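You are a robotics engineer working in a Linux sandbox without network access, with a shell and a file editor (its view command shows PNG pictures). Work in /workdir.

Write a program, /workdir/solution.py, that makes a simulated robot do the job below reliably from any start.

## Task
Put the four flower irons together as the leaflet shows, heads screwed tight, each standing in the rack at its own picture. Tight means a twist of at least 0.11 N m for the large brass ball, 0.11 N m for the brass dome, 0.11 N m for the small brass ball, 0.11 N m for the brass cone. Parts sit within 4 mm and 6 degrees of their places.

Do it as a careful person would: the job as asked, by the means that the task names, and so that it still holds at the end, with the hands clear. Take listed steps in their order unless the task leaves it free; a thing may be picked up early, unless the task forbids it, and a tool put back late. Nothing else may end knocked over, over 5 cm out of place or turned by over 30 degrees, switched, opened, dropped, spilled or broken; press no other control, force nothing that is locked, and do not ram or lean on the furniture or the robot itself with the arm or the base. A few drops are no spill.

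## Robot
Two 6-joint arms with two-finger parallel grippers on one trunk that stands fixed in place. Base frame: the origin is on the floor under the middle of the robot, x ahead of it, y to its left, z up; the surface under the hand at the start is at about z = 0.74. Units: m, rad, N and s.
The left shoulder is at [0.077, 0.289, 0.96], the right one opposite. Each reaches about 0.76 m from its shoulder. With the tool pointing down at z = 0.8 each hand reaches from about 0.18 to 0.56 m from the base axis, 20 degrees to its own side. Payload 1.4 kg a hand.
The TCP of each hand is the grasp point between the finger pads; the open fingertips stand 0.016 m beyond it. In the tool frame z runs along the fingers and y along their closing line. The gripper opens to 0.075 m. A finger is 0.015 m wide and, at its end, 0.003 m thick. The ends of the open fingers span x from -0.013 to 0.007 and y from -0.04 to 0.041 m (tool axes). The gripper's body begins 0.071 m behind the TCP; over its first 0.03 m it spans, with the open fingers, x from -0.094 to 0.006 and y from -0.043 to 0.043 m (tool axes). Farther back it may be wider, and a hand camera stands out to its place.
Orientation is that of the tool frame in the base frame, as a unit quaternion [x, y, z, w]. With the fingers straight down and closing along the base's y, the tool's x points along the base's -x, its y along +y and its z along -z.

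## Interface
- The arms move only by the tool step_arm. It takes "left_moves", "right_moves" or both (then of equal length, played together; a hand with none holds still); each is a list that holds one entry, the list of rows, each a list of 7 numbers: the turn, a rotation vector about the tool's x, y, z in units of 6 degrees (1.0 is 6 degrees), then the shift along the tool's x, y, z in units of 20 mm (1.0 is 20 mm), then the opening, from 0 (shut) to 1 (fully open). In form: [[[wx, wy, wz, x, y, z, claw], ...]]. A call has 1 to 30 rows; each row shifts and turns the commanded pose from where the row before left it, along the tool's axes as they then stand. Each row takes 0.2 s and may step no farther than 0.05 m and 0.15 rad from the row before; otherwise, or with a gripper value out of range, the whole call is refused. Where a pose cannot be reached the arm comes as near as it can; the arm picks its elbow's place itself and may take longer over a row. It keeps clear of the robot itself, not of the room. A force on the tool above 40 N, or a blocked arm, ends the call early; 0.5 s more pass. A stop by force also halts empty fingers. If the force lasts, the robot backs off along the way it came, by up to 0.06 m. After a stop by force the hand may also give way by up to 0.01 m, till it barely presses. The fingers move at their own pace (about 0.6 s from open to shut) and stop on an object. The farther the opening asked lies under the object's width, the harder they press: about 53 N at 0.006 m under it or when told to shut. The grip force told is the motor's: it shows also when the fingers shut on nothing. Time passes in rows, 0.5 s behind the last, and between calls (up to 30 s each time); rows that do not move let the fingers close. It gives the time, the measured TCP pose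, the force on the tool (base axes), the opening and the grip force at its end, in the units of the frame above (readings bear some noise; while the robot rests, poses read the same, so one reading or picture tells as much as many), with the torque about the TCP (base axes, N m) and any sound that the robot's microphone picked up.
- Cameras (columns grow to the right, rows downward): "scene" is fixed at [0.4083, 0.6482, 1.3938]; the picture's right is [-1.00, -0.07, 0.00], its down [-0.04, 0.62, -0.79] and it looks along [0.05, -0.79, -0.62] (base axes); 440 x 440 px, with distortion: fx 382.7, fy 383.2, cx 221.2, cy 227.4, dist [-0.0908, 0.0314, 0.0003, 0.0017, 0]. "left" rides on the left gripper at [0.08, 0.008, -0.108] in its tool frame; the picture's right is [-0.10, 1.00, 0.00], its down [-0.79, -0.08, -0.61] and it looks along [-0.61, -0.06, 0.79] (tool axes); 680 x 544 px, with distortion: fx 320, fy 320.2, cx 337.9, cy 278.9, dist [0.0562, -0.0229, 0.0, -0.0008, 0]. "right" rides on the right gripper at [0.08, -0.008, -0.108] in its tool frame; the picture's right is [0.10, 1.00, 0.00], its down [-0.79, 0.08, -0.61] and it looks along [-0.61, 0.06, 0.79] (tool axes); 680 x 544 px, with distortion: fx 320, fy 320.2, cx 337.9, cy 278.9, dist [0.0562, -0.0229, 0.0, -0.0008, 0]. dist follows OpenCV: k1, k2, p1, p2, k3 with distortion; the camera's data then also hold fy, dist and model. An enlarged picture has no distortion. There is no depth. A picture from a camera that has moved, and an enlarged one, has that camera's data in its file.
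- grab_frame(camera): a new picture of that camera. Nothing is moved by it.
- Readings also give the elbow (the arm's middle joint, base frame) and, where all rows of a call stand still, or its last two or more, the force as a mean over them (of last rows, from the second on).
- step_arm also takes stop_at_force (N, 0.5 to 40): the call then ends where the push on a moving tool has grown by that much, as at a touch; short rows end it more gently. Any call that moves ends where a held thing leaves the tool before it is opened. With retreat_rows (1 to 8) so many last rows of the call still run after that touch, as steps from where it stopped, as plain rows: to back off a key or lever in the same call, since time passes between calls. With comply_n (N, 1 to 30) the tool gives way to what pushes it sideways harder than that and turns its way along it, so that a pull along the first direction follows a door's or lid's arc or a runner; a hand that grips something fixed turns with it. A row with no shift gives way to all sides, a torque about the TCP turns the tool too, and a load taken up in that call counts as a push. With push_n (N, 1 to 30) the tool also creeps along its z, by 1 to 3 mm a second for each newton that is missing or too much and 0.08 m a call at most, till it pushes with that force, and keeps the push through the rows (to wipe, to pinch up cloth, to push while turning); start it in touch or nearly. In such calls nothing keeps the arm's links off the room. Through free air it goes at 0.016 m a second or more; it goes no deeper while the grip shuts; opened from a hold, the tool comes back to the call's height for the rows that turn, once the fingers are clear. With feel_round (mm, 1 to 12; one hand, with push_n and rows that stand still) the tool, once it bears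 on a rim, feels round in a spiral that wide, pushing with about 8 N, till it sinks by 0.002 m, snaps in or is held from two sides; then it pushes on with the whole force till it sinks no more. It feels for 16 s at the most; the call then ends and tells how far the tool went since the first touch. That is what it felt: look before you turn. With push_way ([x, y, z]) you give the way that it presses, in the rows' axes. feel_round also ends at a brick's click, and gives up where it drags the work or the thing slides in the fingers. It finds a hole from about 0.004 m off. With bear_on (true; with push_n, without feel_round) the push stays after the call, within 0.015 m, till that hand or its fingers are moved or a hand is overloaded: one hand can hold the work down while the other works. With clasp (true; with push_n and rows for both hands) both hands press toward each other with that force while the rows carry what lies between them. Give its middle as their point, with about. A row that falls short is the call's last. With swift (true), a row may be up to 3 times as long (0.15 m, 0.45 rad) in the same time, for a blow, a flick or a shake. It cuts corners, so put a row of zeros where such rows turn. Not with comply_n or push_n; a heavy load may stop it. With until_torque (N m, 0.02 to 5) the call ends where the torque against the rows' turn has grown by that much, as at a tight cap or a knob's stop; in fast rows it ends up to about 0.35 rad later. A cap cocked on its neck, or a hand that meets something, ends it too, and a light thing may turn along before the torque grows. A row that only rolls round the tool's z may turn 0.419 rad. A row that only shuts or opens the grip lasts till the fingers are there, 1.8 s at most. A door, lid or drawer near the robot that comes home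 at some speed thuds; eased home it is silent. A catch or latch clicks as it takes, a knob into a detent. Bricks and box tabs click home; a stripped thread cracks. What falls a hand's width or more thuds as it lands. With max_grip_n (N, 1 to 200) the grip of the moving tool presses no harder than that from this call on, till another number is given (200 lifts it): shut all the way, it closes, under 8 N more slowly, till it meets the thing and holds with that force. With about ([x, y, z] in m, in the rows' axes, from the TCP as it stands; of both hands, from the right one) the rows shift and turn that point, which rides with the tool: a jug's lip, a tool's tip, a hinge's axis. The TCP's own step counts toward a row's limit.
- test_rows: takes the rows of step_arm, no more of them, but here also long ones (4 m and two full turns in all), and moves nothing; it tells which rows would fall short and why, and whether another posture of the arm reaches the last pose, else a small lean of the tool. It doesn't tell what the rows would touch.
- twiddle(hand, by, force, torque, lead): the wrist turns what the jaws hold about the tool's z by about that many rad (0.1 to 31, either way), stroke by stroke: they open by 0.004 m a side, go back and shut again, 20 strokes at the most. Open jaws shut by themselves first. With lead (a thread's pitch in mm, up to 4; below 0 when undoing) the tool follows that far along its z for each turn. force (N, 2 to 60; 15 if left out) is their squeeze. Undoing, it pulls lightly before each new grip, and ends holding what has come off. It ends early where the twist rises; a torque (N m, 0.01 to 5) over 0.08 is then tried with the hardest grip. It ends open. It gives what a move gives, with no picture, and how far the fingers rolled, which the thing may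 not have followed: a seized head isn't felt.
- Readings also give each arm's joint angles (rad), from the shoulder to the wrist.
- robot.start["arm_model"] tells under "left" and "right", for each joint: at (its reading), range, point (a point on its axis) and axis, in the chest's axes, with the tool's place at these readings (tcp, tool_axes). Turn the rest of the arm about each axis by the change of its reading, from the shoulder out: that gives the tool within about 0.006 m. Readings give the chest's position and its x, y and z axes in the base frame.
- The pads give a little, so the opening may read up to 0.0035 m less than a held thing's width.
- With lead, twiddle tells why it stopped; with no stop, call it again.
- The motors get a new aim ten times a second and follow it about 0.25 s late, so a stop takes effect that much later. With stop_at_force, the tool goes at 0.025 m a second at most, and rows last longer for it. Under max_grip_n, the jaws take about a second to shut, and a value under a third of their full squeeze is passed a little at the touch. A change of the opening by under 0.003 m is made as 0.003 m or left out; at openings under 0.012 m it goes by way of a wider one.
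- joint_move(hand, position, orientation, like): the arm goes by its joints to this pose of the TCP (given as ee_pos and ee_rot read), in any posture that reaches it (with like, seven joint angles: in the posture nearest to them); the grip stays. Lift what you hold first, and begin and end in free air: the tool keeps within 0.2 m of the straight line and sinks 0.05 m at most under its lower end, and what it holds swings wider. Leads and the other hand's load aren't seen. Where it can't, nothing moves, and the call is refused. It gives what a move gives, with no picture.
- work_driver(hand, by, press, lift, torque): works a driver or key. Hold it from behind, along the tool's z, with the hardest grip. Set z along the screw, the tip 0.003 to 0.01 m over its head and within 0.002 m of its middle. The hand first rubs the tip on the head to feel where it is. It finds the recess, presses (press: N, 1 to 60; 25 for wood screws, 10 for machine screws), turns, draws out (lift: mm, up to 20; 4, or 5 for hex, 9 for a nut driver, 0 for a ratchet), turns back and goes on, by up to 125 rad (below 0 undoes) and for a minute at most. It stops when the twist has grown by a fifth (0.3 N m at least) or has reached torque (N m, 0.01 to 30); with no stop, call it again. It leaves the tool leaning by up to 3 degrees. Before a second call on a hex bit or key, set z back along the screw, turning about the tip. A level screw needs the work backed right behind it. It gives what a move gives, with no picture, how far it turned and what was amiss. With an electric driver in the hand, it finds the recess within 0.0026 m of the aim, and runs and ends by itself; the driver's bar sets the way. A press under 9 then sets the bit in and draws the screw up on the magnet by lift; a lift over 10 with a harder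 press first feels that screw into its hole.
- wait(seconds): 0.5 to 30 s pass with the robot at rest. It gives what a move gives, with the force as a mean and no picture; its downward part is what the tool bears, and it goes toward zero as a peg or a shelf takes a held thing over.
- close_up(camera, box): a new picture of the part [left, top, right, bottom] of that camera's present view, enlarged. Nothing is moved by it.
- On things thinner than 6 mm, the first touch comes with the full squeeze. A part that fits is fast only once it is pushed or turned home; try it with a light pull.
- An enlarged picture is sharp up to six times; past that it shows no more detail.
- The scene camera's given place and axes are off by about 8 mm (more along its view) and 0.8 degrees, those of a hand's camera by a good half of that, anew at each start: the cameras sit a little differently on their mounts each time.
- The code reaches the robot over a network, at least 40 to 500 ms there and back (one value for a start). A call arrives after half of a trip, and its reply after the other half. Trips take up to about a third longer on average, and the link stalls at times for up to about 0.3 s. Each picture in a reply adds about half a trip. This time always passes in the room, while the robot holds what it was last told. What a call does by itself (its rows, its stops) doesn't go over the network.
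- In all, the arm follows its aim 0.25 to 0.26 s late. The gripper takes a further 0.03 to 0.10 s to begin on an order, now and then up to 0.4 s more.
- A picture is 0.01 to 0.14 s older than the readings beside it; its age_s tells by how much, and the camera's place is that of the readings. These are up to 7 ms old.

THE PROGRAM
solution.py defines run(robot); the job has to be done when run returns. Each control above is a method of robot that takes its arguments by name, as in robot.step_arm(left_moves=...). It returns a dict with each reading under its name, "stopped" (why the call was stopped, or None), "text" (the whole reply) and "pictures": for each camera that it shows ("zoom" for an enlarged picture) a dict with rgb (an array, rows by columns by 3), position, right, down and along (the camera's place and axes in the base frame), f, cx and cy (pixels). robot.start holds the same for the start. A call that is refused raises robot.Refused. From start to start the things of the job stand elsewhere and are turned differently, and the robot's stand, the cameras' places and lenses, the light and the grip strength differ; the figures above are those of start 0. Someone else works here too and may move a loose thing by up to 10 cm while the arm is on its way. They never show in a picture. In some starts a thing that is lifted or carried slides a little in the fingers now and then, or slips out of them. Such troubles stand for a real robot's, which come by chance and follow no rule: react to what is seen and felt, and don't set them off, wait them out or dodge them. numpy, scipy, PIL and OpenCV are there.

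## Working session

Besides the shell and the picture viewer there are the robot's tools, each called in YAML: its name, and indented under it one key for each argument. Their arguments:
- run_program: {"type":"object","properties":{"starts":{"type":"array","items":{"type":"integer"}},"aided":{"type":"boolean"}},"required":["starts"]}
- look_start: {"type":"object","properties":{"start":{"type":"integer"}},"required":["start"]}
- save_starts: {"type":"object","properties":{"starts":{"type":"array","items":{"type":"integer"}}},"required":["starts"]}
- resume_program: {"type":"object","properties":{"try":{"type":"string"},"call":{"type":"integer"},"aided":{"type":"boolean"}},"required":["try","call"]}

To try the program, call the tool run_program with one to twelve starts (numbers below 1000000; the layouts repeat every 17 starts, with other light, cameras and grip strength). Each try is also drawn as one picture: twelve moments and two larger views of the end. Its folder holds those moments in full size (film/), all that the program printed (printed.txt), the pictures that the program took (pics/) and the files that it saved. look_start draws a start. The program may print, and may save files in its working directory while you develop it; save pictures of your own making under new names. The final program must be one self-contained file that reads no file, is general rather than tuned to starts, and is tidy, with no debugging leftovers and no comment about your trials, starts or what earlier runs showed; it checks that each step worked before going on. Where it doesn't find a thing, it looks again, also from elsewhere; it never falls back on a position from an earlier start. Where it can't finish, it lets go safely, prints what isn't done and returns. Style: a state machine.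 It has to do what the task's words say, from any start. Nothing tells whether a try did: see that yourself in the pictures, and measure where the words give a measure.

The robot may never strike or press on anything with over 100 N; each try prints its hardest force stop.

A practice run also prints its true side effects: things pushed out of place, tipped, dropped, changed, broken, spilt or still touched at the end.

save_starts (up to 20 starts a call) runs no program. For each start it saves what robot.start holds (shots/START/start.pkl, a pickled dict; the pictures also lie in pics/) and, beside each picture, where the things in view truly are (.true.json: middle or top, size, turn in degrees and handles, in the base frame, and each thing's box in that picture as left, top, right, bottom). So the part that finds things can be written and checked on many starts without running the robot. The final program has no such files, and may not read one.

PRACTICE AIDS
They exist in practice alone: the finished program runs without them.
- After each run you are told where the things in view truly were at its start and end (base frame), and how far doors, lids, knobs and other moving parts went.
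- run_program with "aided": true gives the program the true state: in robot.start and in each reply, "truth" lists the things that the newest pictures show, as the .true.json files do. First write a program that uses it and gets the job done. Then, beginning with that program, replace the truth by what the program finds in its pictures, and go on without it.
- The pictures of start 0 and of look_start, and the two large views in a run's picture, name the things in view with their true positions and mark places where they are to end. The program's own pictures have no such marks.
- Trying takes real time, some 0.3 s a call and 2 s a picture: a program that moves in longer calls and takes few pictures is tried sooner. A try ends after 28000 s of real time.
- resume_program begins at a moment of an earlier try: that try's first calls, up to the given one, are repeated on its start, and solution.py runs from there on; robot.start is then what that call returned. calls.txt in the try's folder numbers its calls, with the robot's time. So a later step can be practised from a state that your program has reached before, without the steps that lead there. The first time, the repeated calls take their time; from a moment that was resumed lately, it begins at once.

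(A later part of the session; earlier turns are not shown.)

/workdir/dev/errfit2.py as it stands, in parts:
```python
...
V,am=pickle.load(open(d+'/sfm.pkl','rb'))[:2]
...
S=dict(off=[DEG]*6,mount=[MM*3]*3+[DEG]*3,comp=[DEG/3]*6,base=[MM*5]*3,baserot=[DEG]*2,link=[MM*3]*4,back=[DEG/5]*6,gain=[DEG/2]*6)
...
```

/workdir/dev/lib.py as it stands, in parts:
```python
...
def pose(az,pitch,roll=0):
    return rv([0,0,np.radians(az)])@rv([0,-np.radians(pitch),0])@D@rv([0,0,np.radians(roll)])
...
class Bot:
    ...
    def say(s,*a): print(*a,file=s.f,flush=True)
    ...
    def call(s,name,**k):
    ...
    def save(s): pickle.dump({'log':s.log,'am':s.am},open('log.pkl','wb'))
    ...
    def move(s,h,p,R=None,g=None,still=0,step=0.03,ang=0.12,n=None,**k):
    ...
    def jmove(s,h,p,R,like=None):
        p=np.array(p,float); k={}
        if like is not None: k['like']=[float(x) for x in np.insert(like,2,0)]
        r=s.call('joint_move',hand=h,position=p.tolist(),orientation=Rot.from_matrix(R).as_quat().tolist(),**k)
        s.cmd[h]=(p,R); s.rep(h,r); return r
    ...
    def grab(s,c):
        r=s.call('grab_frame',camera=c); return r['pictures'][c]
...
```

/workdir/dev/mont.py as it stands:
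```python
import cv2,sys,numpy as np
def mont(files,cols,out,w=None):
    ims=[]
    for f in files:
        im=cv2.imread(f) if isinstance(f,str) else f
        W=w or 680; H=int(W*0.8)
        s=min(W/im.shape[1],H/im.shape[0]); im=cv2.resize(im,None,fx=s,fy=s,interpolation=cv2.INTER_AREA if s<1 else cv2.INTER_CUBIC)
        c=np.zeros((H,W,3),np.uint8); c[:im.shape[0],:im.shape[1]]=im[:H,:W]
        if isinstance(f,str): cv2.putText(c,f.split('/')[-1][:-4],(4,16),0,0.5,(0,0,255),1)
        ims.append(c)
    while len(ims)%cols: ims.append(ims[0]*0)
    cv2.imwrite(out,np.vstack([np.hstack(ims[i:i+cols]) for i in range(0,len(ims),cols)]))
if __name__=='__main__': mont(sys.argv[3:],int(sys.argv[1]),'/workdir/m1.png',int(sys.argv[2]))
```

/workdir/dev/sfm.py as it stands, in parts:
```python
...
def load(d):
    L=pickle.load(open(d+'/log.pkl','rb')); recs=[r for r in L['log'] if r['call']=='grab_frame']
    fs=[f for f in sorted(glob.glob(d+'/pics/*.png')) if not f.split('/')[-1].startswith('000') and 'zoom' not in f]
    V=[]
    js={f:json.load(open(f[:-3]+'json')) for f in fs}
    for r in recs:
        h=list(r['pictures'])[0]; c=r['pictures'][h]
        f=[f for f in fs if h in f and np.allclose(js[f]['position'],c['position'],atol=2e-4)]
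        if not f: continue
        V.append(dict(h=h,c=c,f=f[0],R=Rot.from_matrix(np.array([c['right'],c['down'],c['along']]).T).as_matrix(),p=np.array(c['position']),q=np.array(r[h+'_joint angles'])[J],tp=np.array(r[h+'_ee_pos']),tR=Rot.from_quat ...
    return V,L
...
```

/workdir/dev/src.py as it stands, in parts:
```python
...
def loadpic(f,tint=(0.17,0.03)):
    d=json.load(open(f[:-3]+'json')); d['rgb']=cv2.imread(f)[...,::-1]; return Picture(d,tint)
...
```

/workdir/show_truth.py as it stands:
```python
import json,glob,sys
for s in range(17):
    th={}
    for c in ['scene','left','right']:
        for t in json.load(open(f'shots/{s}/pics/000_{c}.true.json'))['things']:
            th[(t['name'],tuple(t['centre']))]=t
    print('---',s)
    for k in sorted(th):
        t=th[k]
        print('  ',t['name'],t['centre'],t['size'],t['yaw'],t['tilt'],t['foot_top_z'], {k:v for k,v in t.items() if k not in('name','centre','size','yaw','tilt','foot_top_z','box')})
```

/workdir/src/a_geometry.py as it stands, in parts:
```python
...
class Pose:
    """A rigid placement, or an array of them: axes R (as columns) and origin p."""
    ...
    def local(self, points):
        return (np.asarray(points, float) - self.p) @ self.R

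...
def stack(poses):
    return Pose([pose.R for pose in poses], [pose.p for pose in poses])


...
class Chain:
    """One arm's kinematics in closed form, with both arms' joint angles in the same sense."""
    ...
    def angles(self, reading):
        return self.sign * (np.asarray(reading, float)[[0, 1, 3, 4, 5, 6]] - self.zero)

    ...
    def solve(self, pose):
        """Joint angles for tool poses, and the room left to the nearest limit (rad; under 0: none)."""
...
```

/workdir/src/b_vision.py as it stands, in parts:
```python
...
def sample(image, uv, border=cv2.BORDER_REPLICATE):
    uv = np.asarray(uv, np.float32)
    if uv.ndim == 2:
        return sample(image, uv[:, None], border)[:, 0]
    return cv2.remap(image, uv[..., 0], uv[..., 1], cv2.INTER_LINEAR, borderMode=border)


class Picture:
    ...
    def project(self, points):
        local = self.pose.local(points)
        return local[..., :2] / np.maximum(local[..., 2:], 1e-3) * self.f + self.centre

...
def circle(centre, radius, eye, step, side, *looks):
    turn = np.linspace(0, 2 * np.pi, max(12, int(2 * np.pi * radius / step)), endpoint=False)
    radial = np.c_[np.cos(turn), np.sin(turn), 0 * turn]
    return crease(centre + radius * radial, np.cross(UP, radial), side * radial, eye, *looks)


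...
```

View /workdir/start0/pics/000_scene.png

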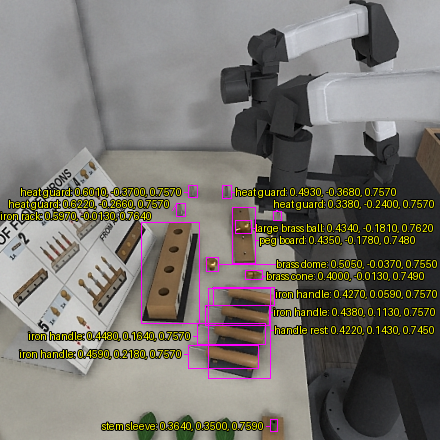

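```bash
cd /workdir && ls runs/005_start0/pics/*.png runs/004_start0/pics/*.png runs/003_start14/pics/*.png runs/002_start10/pics/*.png | tr '\n' ' '; python3 show_truth.py | grep -v -i -E "leaf|petal|small parts|bead|stamen|wire|tape" | awk '/^--- (0|5|1)$/{p=1} /^--- (2|3|4|6|7|8|9|1[0-6])$/{p=0} p' | cut -c1-150
```

```text
runs/002_start10/pics/000_left.png runs/002_start10/pics/000_right.png runs/002_start10/pics/000_scene.png runs/002_start10/pics/001_zoom.png runs/002_start10/pics/002_zoom.png runs/002_start10/pics/003_zoom.png runs/002_start10/pics/004_zoom.png runs/002_start10/pics/005_zoom.png runs/002_start10/pics/006_zoom.png runs/003_start14/pics/000_left.png runs/003_start14/pics/000_right.png runs/003_start14/pics/000_scene.png runs/004_start0/pics/000_left.png runs/004_start0/pics/000_right.png runs/004_start0/pics/000_scene.png runs/004_start0/pics/009_right.png runs/004_start0/pics/010_zoom.png runs/005_start0/pics/000_left.png runs/005_start0/pics/000_right.png runs/005_start0/pics/000_scene.png runs/005_start0/pics/003_right.png runs/005_start0/pics/004_zoom.png runs/005_start0/pics/008_right.png runs/005_start0/pics/009_zoom.png runs/005_start0/pics/014_right.png runs/005_start0/pics/015_zoom.png runs/005_start0/pics/020_right.png runs/005_start0/pics/021_zoom.png runs/005_start0/pics/024_right.png runs/005_start0/pics/026_zoom.png runs/005_start0/pics/031_left.png runs/005_start0/pics/032_zoom.png runs/005_start0/pics/036_left.png runs/005_start0/pics/038_zoom.png runs/005_start0/pics/041_left.png runs/005_start0/pics/042_zoom.png runs/005_start0/pics/045_left.png runs/005_start0/pics/046_zoom.png --- 0
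   brass cone [0.4, -0.013, 0.749] [0.021, 0.021, 0.043] -152.0 110 [0.732, 0.766] {}
   brass dome [0.505, -0.037, 0.755] [0.03, 0.03, 0.03] 98.0 0 [0.74, 0.769] {}
   handle rest [0.422, 0.143, 0.745] [0.215, 0.085, 0.01] -102.0 0 [0.74, 0.75] {}
   heat guard [0.338, -0.24, 0.757] [0.028, 0.028, 0.034] 10.0 0 [0.74, 0.774] {}
   heat guard [0.493, -0.368, 0.757] [0.028, 0.028, 0.034] 124.0 0 [0.74, 0.774] {}
   heat guard [0.601, -0.37, 0.757] [0.028, 0.028, 0.034] 88.0 0 [0.74, 0.774] {}
   heat guard [0.622, -0.266, 0.757] [0.028, 0.028, 0.034] -33.0 0 [0.74, 0.774] {}
   iron handle [0.427, 0.059, 0.757] [0.023, 0.023, 0.139] -102.0 90 [0.744, 0.77] {}
   iron handle [0.438, 0.113, 0.757] [0.023, 0.023, 0.139] -102.0 90 [0.744, 0.77] {}
   iron handle [0.448, 0.164, 0.757] [0.023, 0.023, 0.139] -102.0 90 [0.744, 0.77] {}
   iron handle [0.459, 0.218, 0.757] [0.023, 0.023, 0.139] -102.0 90 [0.744, 0.77] {}
   iron rack [0.597, -0.013, 0.764] [0.3, 0.09, 0.048] -89.0 0 [0.74, 0.788] {}
   large brass ball [0.434, -0.181, 0.762] [0.032, 0.032, 0.042] 20.0 73 [0.74, 0.783] {}
   peg board [0.435, -0.178, 0.748] [0.235, 0.05, 0.016] -84.0 0 [0.74, 0.756] {}
   small brass ball [0.349, -0.168, 0.749] [0.019, 0.019, 0.03] 114.0 85 [0.735, 0.763] {}
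   stem sleeve [0.364, 0.35, 0.759] [0.011, 0.011, 0.022] -90.0 0 [0.748, 0.77] {}
--- 1
   brass cone [0.375, 0.012, 0.749] [0.021, 0.021, 0.043] 8.0 110 [0.732, 0.766] {}
   brass dome [0.471, -0.131, 0.755] [0.03, 0.03, 0.03] -108.0 0 [0.74, 0.769] {}
   handle rest [0.263, 0.147, 0.745] [0.215, 0.085, 0.01] -53.0 0 [0.74, 0.75] {}
   heat guard [0.423, 0.083, 0.757] [0.028, 0.028, 0.034] -153.0 0 [0.74, 0.774] {}
   heat guard [0.459, 0.023, 0.757] [0.028, 0.028, 0.034] -116.0 0 [0.74, 0.774] {}
   heat guard [0.607, -0.074, 0.757] [0.028, 0.028, 0.034] 16.0 0 [0.74, 0.774] {}
   heat guard [0.705, -0.127, 0.757] [0.028, 0.028, 0.034] 109.0 0 [0.74, 0.774] {}
   iron handle [0.231, 0.224, 0.757] [0.023, 0.023, 0.139] -53.0 90 [0.744, 0.77] {}
   iron handle [0.264, 0.18, 0.757] [0.023, 0.023, 0.139] -53.0 90 [0.744, 0.77] {}
   iron handle [0.295, 0.139, 0.757] [0.023, 0.023, 0.139] -53.0 90 [0.744, 0.77] {}
   iron handle [0.329, 0.095, 0.757] [0.023, 0.023, 0.139] -53.0 90 [0.744, 0.77] {}
   iron rack [0.507, 0.149, 0.764] [0.3, 0.09, 0.048] -48.0 0 [0.74, 0.788] {}
   large brass ball [0.558, -0.229, 0.754] [0.032, 0.032, 0.042] 51.0 73 [0.732, 0.775] {}
   small brass ball [0.601, -0.323, 0.749] [0.019, 0.019, 0.03] -92.0 86 [0.737, 0.761] {}
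--- 5
   brass cone [0.586, -0.216, 0.749] [0.021, 0.021, 0.043] 179.0 110 [0.732, 0.766] {}
   brass dome [0.299, -0.096, 0.755] [0.03, 0.03, 0.03] 32.0 0 [0.74, 0.769] {}
   handle rest [0.358, 0.18, 0.745] [0.215, 0.085, 0.01] -90.0 0 [0.74, 0.75] {}
   heat guard [0.264, -0.038, 0.757] [0.028, 0.028, 0.034] 162.0 0 [0.74, 0.774] {}
   heat guard [0.306, -0.152, 0.757] [0.028, 0.028, 0.034] -71.0 0 [0.74, 0.774] {}
   heat guard [0.322, -0.009, 0.757] [0.028, 0.028, 0.034] -101.0 0 [0.74, 0.774] {}
   heat guard [0.328, -0.265, 0.757] [0.028, 0.028, 0.034] 95.0 0 [0.74, 0.774] {}
   iron handle [0.379, 0.099, 0.757] [0.023, 0.023, 0.139] -90.0 90 [0.744, 0.77] {}
   iron handle [0.379, 0.154, 0.757] [0.023, 0.023, 0.139] -90.0 90 [0.744, 0.77] {}
   iron handle [0.379, 0.206, 0.757] [0.023, 0.023, 0.139] -90.0 90 [0.744, 0.77] {}
   iron handle [0.379, 0.261, 0.757] [0.023, 0.023, 0.139] -90.0 90 [0.744, 0.77] {}
   iron rack [0.546, 0.019, 0.764] [0.3, 0.09, 0.048] -96.0 0 [0.74, 0.788] {}
   large brass ball [0.393, 0.008, 0.754] [0.032, 0.032, 0.042] -175.0 73 [0.732, 0.775] {}
   peg board [0.409, -0.163, 0.748] [0.235, 0.05, 0.016] -94.0 0 [0.74, 0.756] {}
   small brass ball [0.41, -0.18, 0.757] [0.019, 0.019, 0.03] -146.0 86 [0.747, 0.768] {}
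   stem sleeve [0.314, 0.4, 0.759] [0.011, 0.011, 0.022] -90.0 0 [0.748, 0.77] {}
```

```bash
cd /workdir && P=runs/005_start0/pics; python3 dev/mont.py 3 560 $P/004_zoom.png $P/009_zoom.png $P/015_zoom.png $P/021_zoom.png $P/026_zoom.png $P/032_zoom.png $P/038_zoom.png $P/042_zoom.png $P/046_zoom.png; cp m1.png m2.png; python3 dev/mont.py 2 760 runs/004_start0/pics/009_right.png runs/004_start0/pics/010_zoom.png runs/002_start10/pics/001_zoom.png runs/002_start10/pics/002_zoom.png
```

```text
(no output)
```

View /workdir/m2.png

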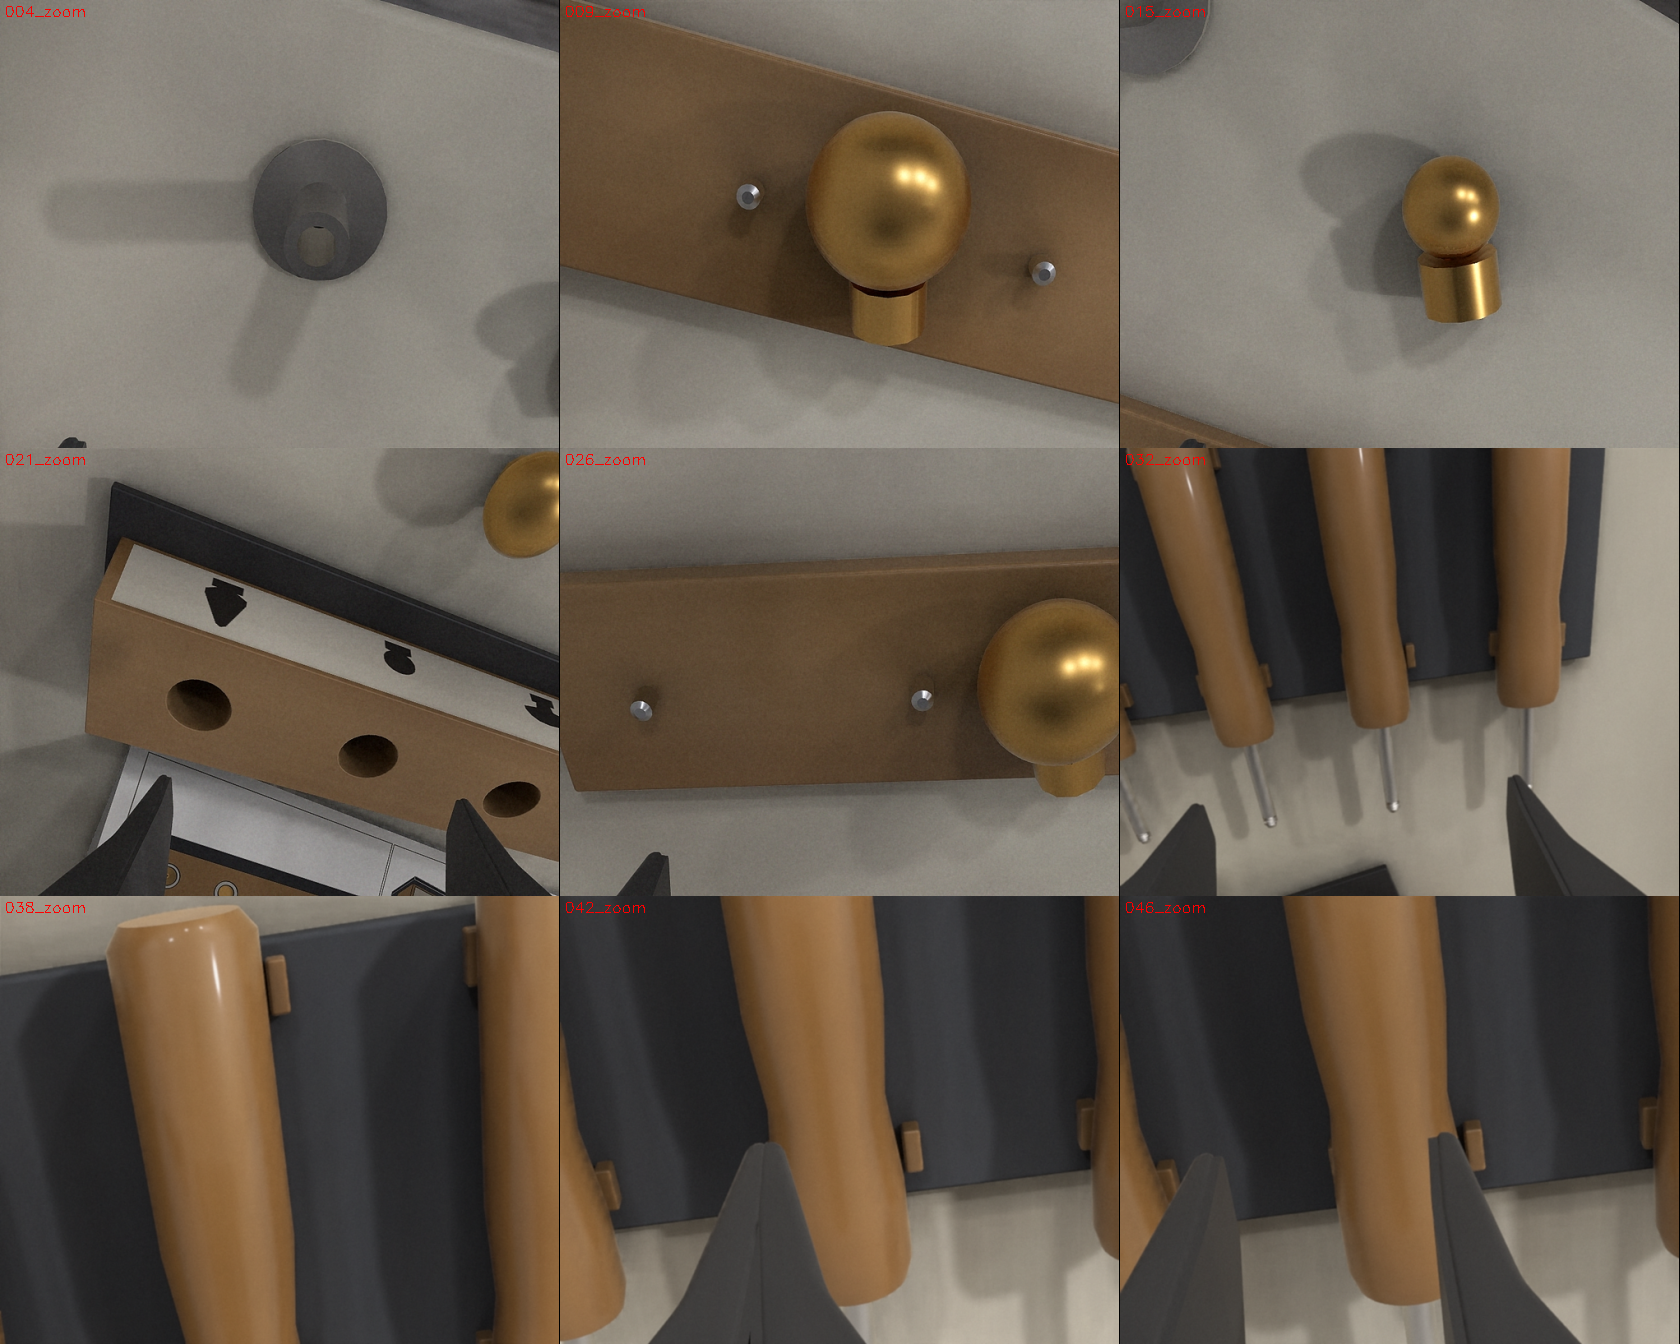

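View /workdir/m1.png

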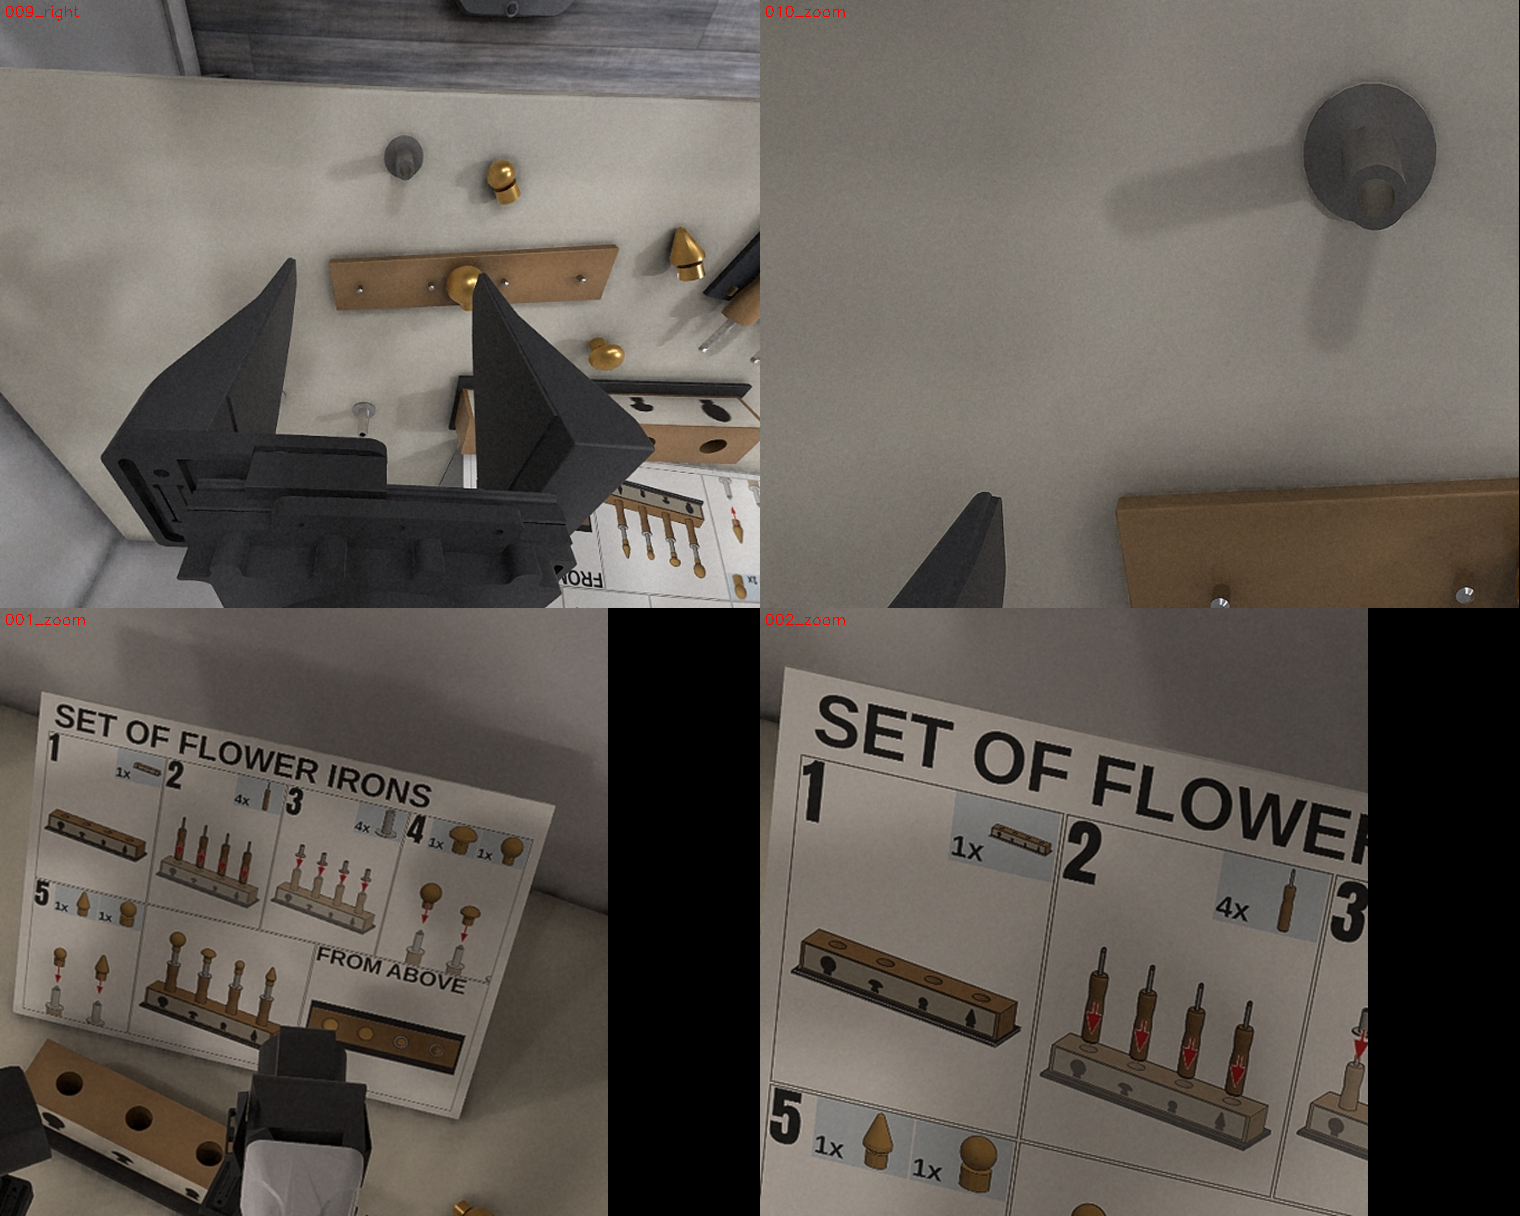

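```bash
cd /workdir && cat dev/errfit2.py && cat > solution.py <<'EOF'
import sys; sys.path.insert(0,'/workdir/dev')
from lib import *
import src as S
def run(robot):
    b=Bot(robot)
    rng=np.random.default_rng(1)
    C={h:S.Chain(b.am[h],np.array([0,0,0.96])) for h in ('left','right')}
    def qmove(h,q,still=0,**k):
        P=C[h].pose(q); return b.move(h,P.p,P.R,still=still,**k)
    b.jmove('left',[0.25,0.45,0.98],pose(30,0))
    for h,p,R in (('right',[0.50,-0.15,0.93],pose(20,60)),('right',[0.33,-0.25,0.86],pose(10,-20,30))):
        b.move(h,p,R)
        q0,_=C[h].solve(S.Pose(R,np.array(p)))
        for amp,n in ((0.03,6),(0.01,10),(0.004,14)):
            q=q0.copy()
            for i in range(n):
                q=q0+amp*rng.uniform(-1,1,6)*np.array([1,1,1,2,2,2]) if amp>0.005 else q+amp*np.array([1,1,1,2,2,2])*(1 if (i//7)%2==0 else -1)*np.array([1,-1,1,-1,1,1])
                qmove(h,q)
                if i%3==0: b.call('wait',seconds=1.0)
    # photograph the right hand with the left
    b.move('right',[0.40,-0.10,0.98],pose(20,0))
    for az,pi,ro,p in ((-90,40,0,[0.38,0.16,1.0]),(-60,50,0,[0.28,0.14,1.02])):
        try: b.jmove('left',p,pose(az,pi,ro))
        except robot.Refused as e: b.say('refused',e); continue
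        for R in (pose(20,0),pose(20,0,90),pose(20,0,-90),pose(20,60,0),pose(90,60,0)):
            b.move('right',[0.42,-0.12,0.96],R); b.grab('left')
    b.save()
EOF
```

```text
import sys,time; sys.path.insert(0,'/workdir/dev')
from src import *
from scipy.optimize import least_squares
import copy
np.set_printoptions(precision=2,suppress=True,linewidth=200)
d=sys.argv[1]
V,am=pickle.load(open(d+'/sfm.pkl','rb'))[:2]
ch={h:Chain(am[h],np.array([0,0,0.96])) for h in HANDS}
vals,racks=pickle.load(open(d+'/cal.pkl','rb'))
T=[t for t in V[0]['rec']['truth'] if t['name']=='iron rack'][0]
P=Pose(spin(2,T['yaw']*DEG),T['centre'][:2]+[0.74]); R=Rack(); Pc=Pose(spin(2,racks[0][3]),racks[0][:3])
O={h:[] for h in HANDS}
for i,v in enumerate(V):
    h=v['h']; er=Errors(ch[h]); er.values=vals[h]
    pic=loadpic(v['f'],tint_of(v['f'])); q=ch[h].angles(np.insert(v['q'],2,0)); pic.pose=er.correction(q)@pic.told
    F=fit(R,Pc,spread(2*MM,0.7*DEG),[pic],tries=500)
    if F.support<0.7: continue
    L=np.linalg.cholesky(np.linalg.inv(np.linalg.inv(F.information)+spread(0.2*MM,0.05*DEG))).T
    O[h].append((q,pic.told@pic.pose.inv()@F.pose@Pose(p=R.middle),L,np.sign(q-ch[h].angles(np.insert(V[i-1]['q'],2,0))),ch[h].loads(q)))
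S=dict(off=[DEG]*6,mount=[MM*3]*3+[DEG]*3,comp=[DEG/3]*6,base=[MM*5]*3,baserot=[DEG]*2,link=[MM*3]*4,back=[DEG/5]*6,gain=[DEG/2]*6)
for h in HANDS:
  q,seen,L,dr,ld=zip(*O[h]); q=np.array(q); seen=stack(seen); L=np.array(L); dr=np.array(dr); ld=np.array(ld); inv0=ch[h].pose(q).inv()@seen; PM=P@Pose(p=R.middle)
  for terms in (['off','mount'],['off','mount','base'],['off','mount','base','baserot'],['off','mount','link'],['off','mount','base','comp','back'],['off','mount','base','gain','back'],list(S)):
    sc=np.concatenate([S[t] for t in terms])
    def un(x):
        r={t:np.zeros(len(S[t])) for t in S}; o=0
        for t in terms: r[t]=(x*sc)[o:o+len(S[t])]; o+=len(S[t])
        return r
    def err(x):
        a=un(x); c=copy.copy(ch[h]); c.upper+=a['link'][0]; c.fore+=a['link'][1]; c.neck+=a['link'][2]; c.lead+=a['link'][3]
        W=c.pose(q+a['off']+a['comp']*ld+a['back']*dr+a['gain']*(q-q.mean(0)))@Pose(rot(a['mount'][3:]),a['mount'][:3])@inv0
        W=W.turned(rot(np.r_[a['baserot'],0]),c.base).shifted(a['base'])
        return np.c_[W.p-PM.p,Rotation.from_matrix(W.R@PM.R.T).as_rotvec()]
    o=least_squares(lambda x:np.r_[np.einsum('nij,nj->ni',L,err(x)).ravel(),x*0.7],np.zeros(len(sc)),loss='soft_l1')
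    e=err(o.x); print(h,len(q),'cost %.0f'%o.cost,(np.median(np.abs(e),0)*1.48*[1e3,1e3,1e3,57,57,57]),' '.join(t+str((un(o.x)[t]*np.where(np.isin(S[t],[MM*3,MM*5]),1e3,57.3)).round(1)) for t in terms).replace('  ',' '))
```

run_program:
  starts: [5,0]
  aided: true

```text
start 5: the program ran to its end; ended at 136 s after 108 calls; force stops 0; side effects: none; picture: runs/007_start5/film.png
truly, at the start (base frame, m): iron rack middle [0.546, 0.019, 0.764], turned -96.0 degrees; iron handle middle [0.379, 0.261, 0.757], turned -90.0 degrees; heat guard middle [0.322, -0.009, 0.757], turned -101.0 degrees; iron handle middle [0.379, 0.206, 0.757], turned -90.0 degrees; heat guard middle [0.306, -0.152, 0.757], turned -71.0 degrees; iron handle middle [0.379, 0.154, 0.757], turned -90.0 degrees; heat guard middle [0.328, -0.265, 0.757], turned 95.0 degrees; iron handle middle [0.379, 0.099, 0.757], turned -90.0 degrees; heat guard middle [0.264, -0.038, 0.757], turned 162.0 degrees; large brass ball middle [0.393, 0.008, 0.754], turned -175.0 degrees; brass dome middle [0.299, -0.096, 0.755], turned 32.0 degrees; small brass ball middle [0.41, -0.18, 0.757], turned -146.0 degrees; brass cone middle [0.586, -0.216, 0.749], turned 179.0 degrees; handle rest middle [0.358, 0.18, 0.745], turned -90.0 degrees; peg board middle [0.409, -0.163, 0.748], turned -94.0 degrees; stem sleeve middle [0.314, 0.4, 0.759], turned -90.0 degrees
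truly, at the end (base frame, m): iron rack middle [0.546, 0.019, 0.764], turned -96.0 degrees; iron handle middle [0.379, 0.261, 0.757], turned -90.0 degrees; heat guard middle [0.322, -0.009, 0.757], turned -101.0 degrees; iron handle middle [0.379, 0.206, 0.757], turned -90.0 degrees; heat guard middle [0.306, -0.152, 0.757], turned -71.0 degrees; iron handle middle [0.379, 0.154, 0.757], turned -90.0 degrees; heat guard middle [0.328, -0.265, 0.757], turned 95.0 degrees; iron handle middle [0.379, 0.099, 0.757], turned -90.0 degrees; heat guard middle [0.264, -0.038, 0.757], turned 162.0 degrees; large brass ball middle [0.393, 0.008, 0.754], turned -175.0 degrees; brass dome middle [0.299, -0.096, 0.755], turned 32.0 degrees; small brass ball middle [0.41, -0.18, 0.757], turned -146.0 degrees; brass cone middle [0.586, -0.216, 0.749], turned 179.0 degrees; peg board middle [0.409, -0.163, 0.748], turned -94.0 degrees; handle rest middle [0.358, 0.18, 0.745], turned -90.0 degrees; stem sleeve middle [0.314, 0.4, 0.759], turned -90.0 degrees

start 0: the program ran to its end; ended at 175 s after 108 calls; force stops 0; side effects: none; picture: runs/007_start0/film.png
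truly, at the start (base frame, m): iron rack middle [0.597, -0.013, 0.764], turned -89.0 degrees; iron handle middle [0.459, 0.218, 0.757], turned -102.0 degrees; heat guard middle [0.338, -0.24, 0.757], turned 10.0 degrees; iron handle middle [0.448, 0.164, 0.757], turned -102.0 degrees; heat guard middle [0.622, -0.266, 0.757], turned -33.0 degrees; iron handle middle [0.438, 0.113, 0.757], turned -102.0 degrees; heat guard middle [0.601, -0.37, 0.757], turned 88.0 degrees; iron handle middle [0.427, 0.059, 0.757], turned -102.0 degrees; heat guard middle [0.493, -0.368, 0.757], turned 124.0 degrees; large brass ball middle [0.434, -0.181, 0.762], turned 20.0 degrees; brass dome middle [0.505, -0.037, 0.755], turned 98.0 degrees; small brass ball middle [0.349, -0.168, 0.749], turned 114.0 degrees; brass cone middle [0.4, -0.013, 0.749], turned -152.0 degrees; peg board middle [0.435, -0.178, 0.748], turned -84.0 degrees; handle rest middle [0.422, 0.143, 0.745], turned -102.0 degrees; stem sleeve middle [0.364, 0.35, 0.759], turned -90.0 degrees
truly, at the end (base frame, m): iron rack middle [0.597, -0.013, 0.764], turned -89.0 degrees; iron handle middle [0.459, 0.218, 0.757], turned -102.0 degrees; heat guard middle [0.338, -0.24, 0.757], turned 10.0 degrees; iron handle middle [0.448, 0.164, 0.757], turned -102.0 degrees; heat guard middle [0.622, -0.266, 0.757], turned -33.0 degrees; iron handle middle [0.438, 0.113, 0.757], turned -102.0 degrees; heat guard middle [0.601, -0.37, 0.757], turned 88.0 degrees; iron handle middle [0.427, 0.059, 0.757], turned -102.0 degrees; heat guard middle [0.493, -0.368, 0.757], turned 124.0 degrees; large brass ball middle [0.434, -0.181, 0.762], turned 20.0 degrees; brass dome middle [0.505, -0.037, 0.755], turned 98.0 degrees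; small brass ball middle [0.349, -0.168, 0.749], turned 114.0 degrees; brass cone middle [0.4, -0.013, 0.749], turned -152.0 degrees; peg board middle [0.435, -0.178, 0.748], turned -84.0 degrees; handle rest middle [0.422, 0.143, 0.745], turned -102.0 degrees; stem sleeve middle [0.364, 0.35, 0.759], turned -90.0 degrees
```

```bash
cd /workdir && cat > dev/t_fric.py <<'EOF'
import sys; sys.path.insert(0,'/workdir/dev')
from src import *
import matplotlib; matplotlib.use('Agg'); import matplotlib.pyplot as plt
fig,ax=plt.subplots(6,2,figsize=(17,11))
for c,d in enumerate(('runs/007_start5','runs/007_start0')):
    L=pickle.load(open(d+'/log.pkl','rb')); ch=Chain(L['am']['right'],np.array([0,0,0.96]))
    Q=[];Cm=[]
    for r in L['log'][1:85]:
        q=ch.angles(r['right_joint angles']); p,R=r['cmd']['right']
        Q.append(q); Cm.append(ch.solve(Pose(R,p))[0])
    Q=np.array(Q);Cm=np.array(Cm)
    for j in range(6):
        base=np.where(np.arange(len(Q))<42,Cm[0,j],Cm[42,j])
        ax[j,c].plot((Cm[:,j]-base)*1e3,'r.-'); ax[j,c].plot((Q[:,j]-base)*1e3,'b.-'); ax[j,c].plot((Cm-Q)[:,j]*1e3,'g-'); ax[j,c].grid()
plt.tight_layout(); plt.savefig('m1.png',dpi=95)
EOF
python3 dev/t_fric.py; ls runs/007_start5/pics/*.png
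```

```text
runs/007_start5/pics/000_left.png
runs/007_start5/pics/000_right.png
runs/007_start5/pics/000_scene.png
runs/007_start5/pics/104_left.png
runs/007_start5/pics/107_left.png
runs/007_start5/pics/110_left.png
runs/007_start5/pics/112_left.png
runs/007_start5/pics/115_left.png
runs/007_start5/pics/118_left.png
runs/007_start5/pics/121_left.png
runs/007_start5/pics/123_left.png
runs/007_start5/pics/126_left.png
runs/007_start5/pics/128_left.pngTraceback (most recent call last):
  File "/workdir/dev/t_fric.py", line 3, in <module>
    import matplotlib; matplotlib.use('Agg'); import matplotlib.pyplot as plt
    ^^^^^^^^^^^^^^^^^
ModuleNotFoundError: No module named 'matplotlib'
```

```bash
cd /workdir && cat > dev/plot.py <<'EOF'
import cv2,numpy as np
COL=[(0,0,220),(220,0,0),(0,150,0),(0,0,0),(200,0,200),(0,150,200)]
def plot(series,w=800,h=180,title=''):
    im=np.full((h,w,3),255,np.uint8)
    S=[(np.arange(len(s)),np.asarray(s)) if np.ndim(s)==1 else (np.asarray(s[0]),np.asarray(s[1])) for s in series]
    x0,x1=min(s[0].min() for s in S),max(s[0].max() for s in S); y0,y1=min(s[1].min() for s in S),max(s[1].max() for s in S)+1e-9
    f=lambda x,y:(int(45+(x-x0)/(x1-x0)*(w-55)),int(h-12-(y-y0)/(y1-y0)*(h-24)))
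    def ticks(a,b):
        st=10**np.floor(np.log10((b-a)/2.5)); st*=[m for m in (1,2,5,10) if (b-a)/(st*m)<9][0]
        return np.arange(np.ceil(a/st)*st,b,st)
    for y in ticks(y0,y1): cv2.line(im,f(x0,y),f(x1,y),(220,220,220)); cv2.putText(im,'%g'%round(y,6),(2,f(x0,y)[1]+4),0,0.38,(0,0,0))
    for x in ticks(x0,x1): cv2.line(im,f(x,y0),f(x,y1),(220,220,220)); cv2.putText(im,'%g'%round(x,6),(f(x,y0)[0],h-2),0,0.35,(0,0,0))
    for (x,y),c in zip(S,COL):
        P=[f(a,b) for a,b in zip(x,y)]; cv2.polylines(im,[np.array(P)],False,c,1,cv2.LINE_AA)
        for p in P: cv2.circle(im,p,2,c,-1)
    cv2.putText(im,title,(50,12),0,0.45,(0,0,0)); return im
EOF
cat > dev/t_fric.py <<'EOF'
import sys; sys.path.insert(0,'/workdir/dev')
from src import *
from plot import plot
cols=[]
for c,d in enumerate(('runs/007_start5','runs/007_start0')):
    L=pickle.load(open(d+'/log.pkl','rb')); ch=Chain(L['am']['right'],np.array([0,0,0.96]))
    Q=[];Cm=[]
    for r in L['log'][1:85]:
        q=ch.angles(r['right_joint angles']); p,R=r['cmd']['right']
        Q.append(q); Cm.append(ch.solve(Pose(R,p))[0])
    Q=np.array(Q);Cm=np.array(Cm); ims=[]
    for j in range(6):
        base=np.where(np.arange(len(Q))<42,Cm[0,j],Cm[42,j])
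        ims.append(plot([(Cm[:,j]-base)*1e3,(Q[:,j]-base)*1e3,(Cm-Q)[:,j]*1e3],title='j%d'%j))
    cols.append(np.vstack(ims))
cv2.imwrite('m2.png',np.hstack(cols))
EOF
python3 dev/t_fric.py; python3 dev/mont.py 4 450 runs/007_start5/pics/1*.png
```

```text
(no output)
```

View /workdir/m2.png

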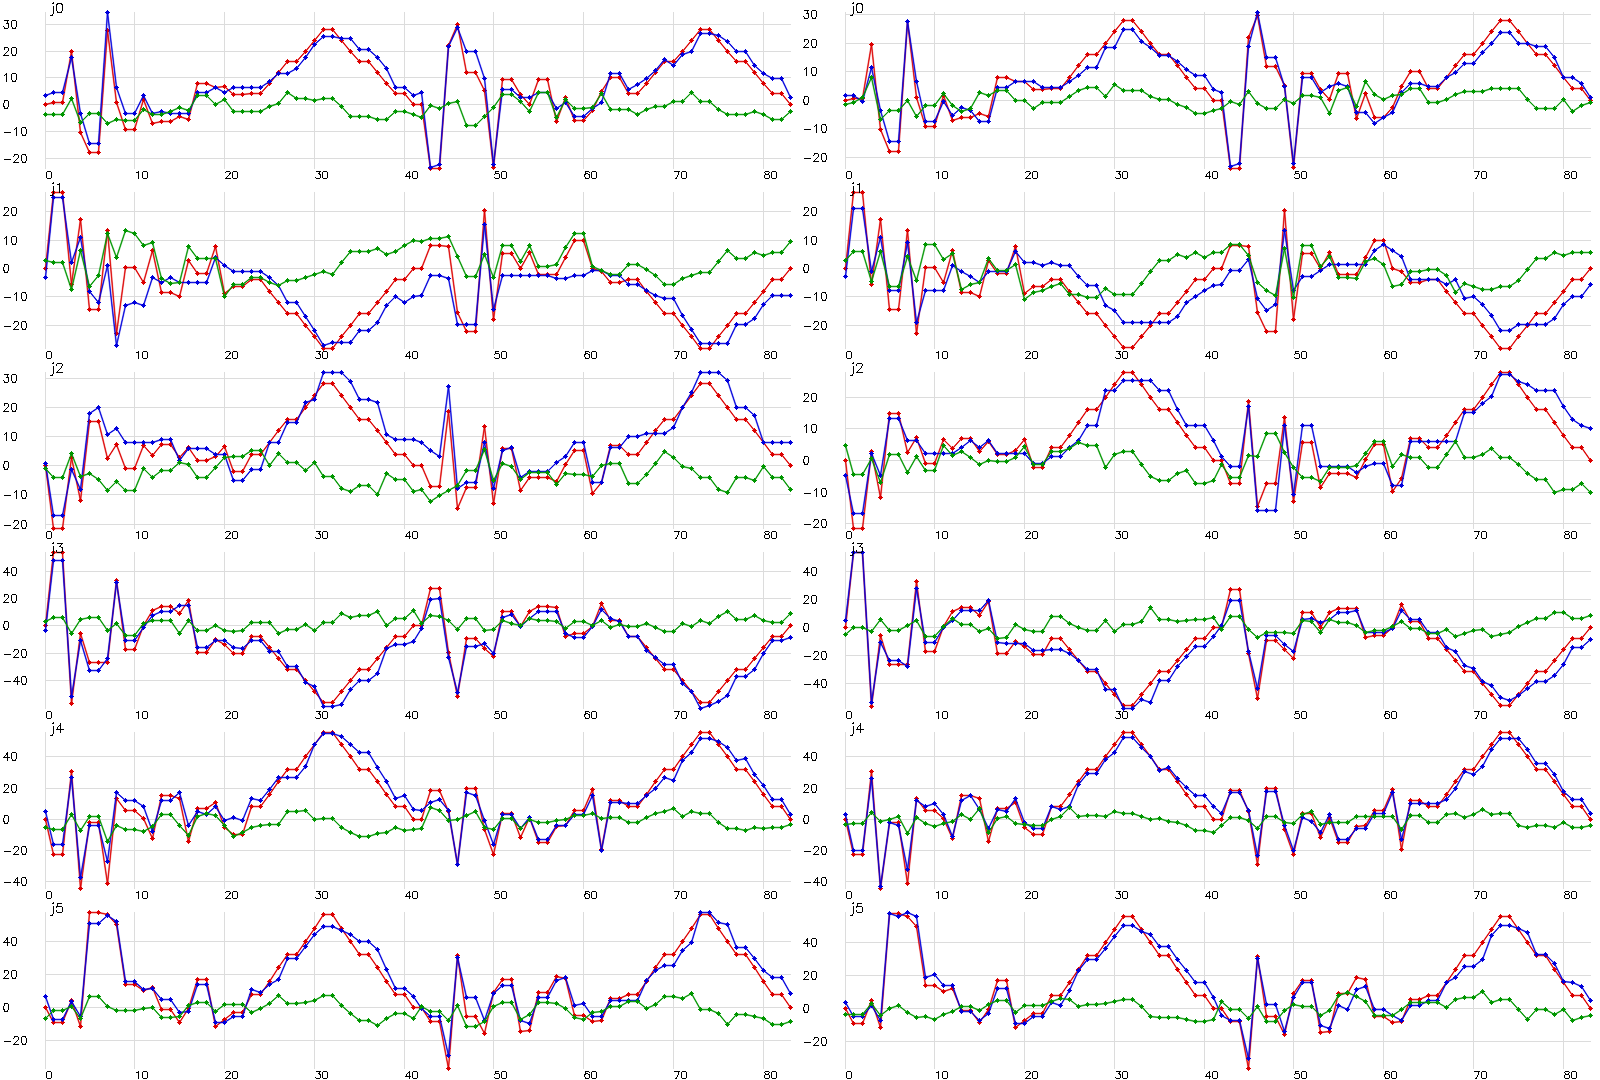

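View /workdir/m1.png

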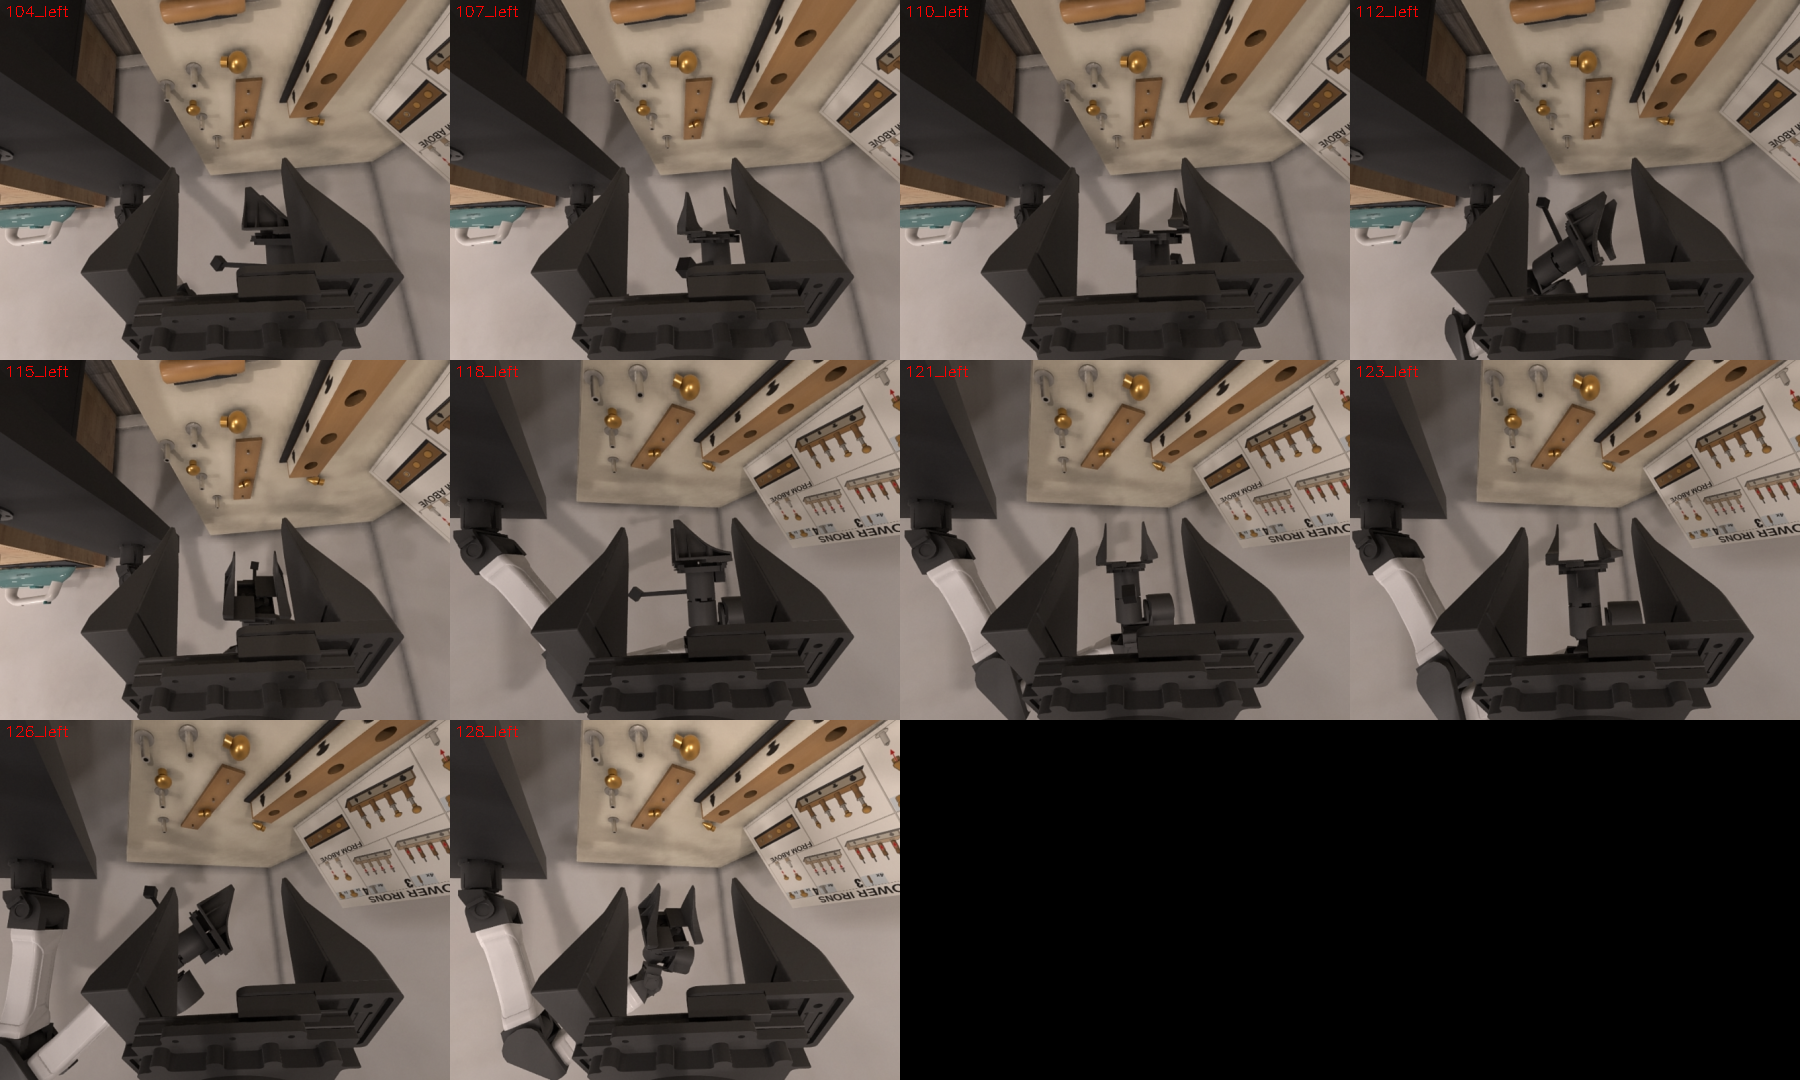

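```bash
cd /workdir && cat > dev/t_hand.py <<'EOF'
import sys; sys.path.insert(0,'/workdir/dev')
from src import *
d='runs/007_start5'
L=pickle.load(open(d+'/log.pkl','rb'))
recs=[r for r in L['log'] if r['call']=='grab_frame']; files=sorted(glob.glob(d+'/pics/1*_left.png'))
out=[]
for i,plane in ((5,'xz'),(6,'yz'),(7,'yz')):
    pic=loadpic(files[i]); r=recs[i]; T=Pose(Rotation.from_quat(r['right_ee_rot']).as_matrix(),r['right_ee_pos'])
    print(T.local(pic.pose.p))
    s=2.4; a,b=np.meshgrid(np.arange(0,620)/s-130,np.arange(0,760)/s-270)
    P=np.stack([a,0*a,b],-1) if plane=='xz' else np.stack([0*a-20,a,b],-1)
    im=sample(pic.rgb,pic.project(T.at(P*MM)))[...,::-1]
    im=(255*(im/255.)**0.6).astype(np.uint8).copy()
    for v in range(-120,130,20): cv2.line(im,(int((v+130)*s),0),(int((v+130)*s),760),(0,255,255) if v else (0,0,255)); cv2.putText(im,str(v),(int((v+130)*s),12),0,0.4,(255,0,0))
    for v in range(-260,50,20): cv2.line(im,(0,int((v+270)*s)),(620,int((v+270)*s)),(0,255,255) if v else (0,0,255)); cv2.putText(im,str(v),(0,int((v+270)*s)),0,0.4,(255,0,0))
    out.append(im)
cv2.imwrite('m1.png',np.hstack(out))
EOF
python3 dev/t_hand.py
```

```text
[ 0.0593  0.4296 -0.071 ]
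[ 0.4286 -0.059  -0.0768]
[-0.4285  0.0632 -0.076 ]
```

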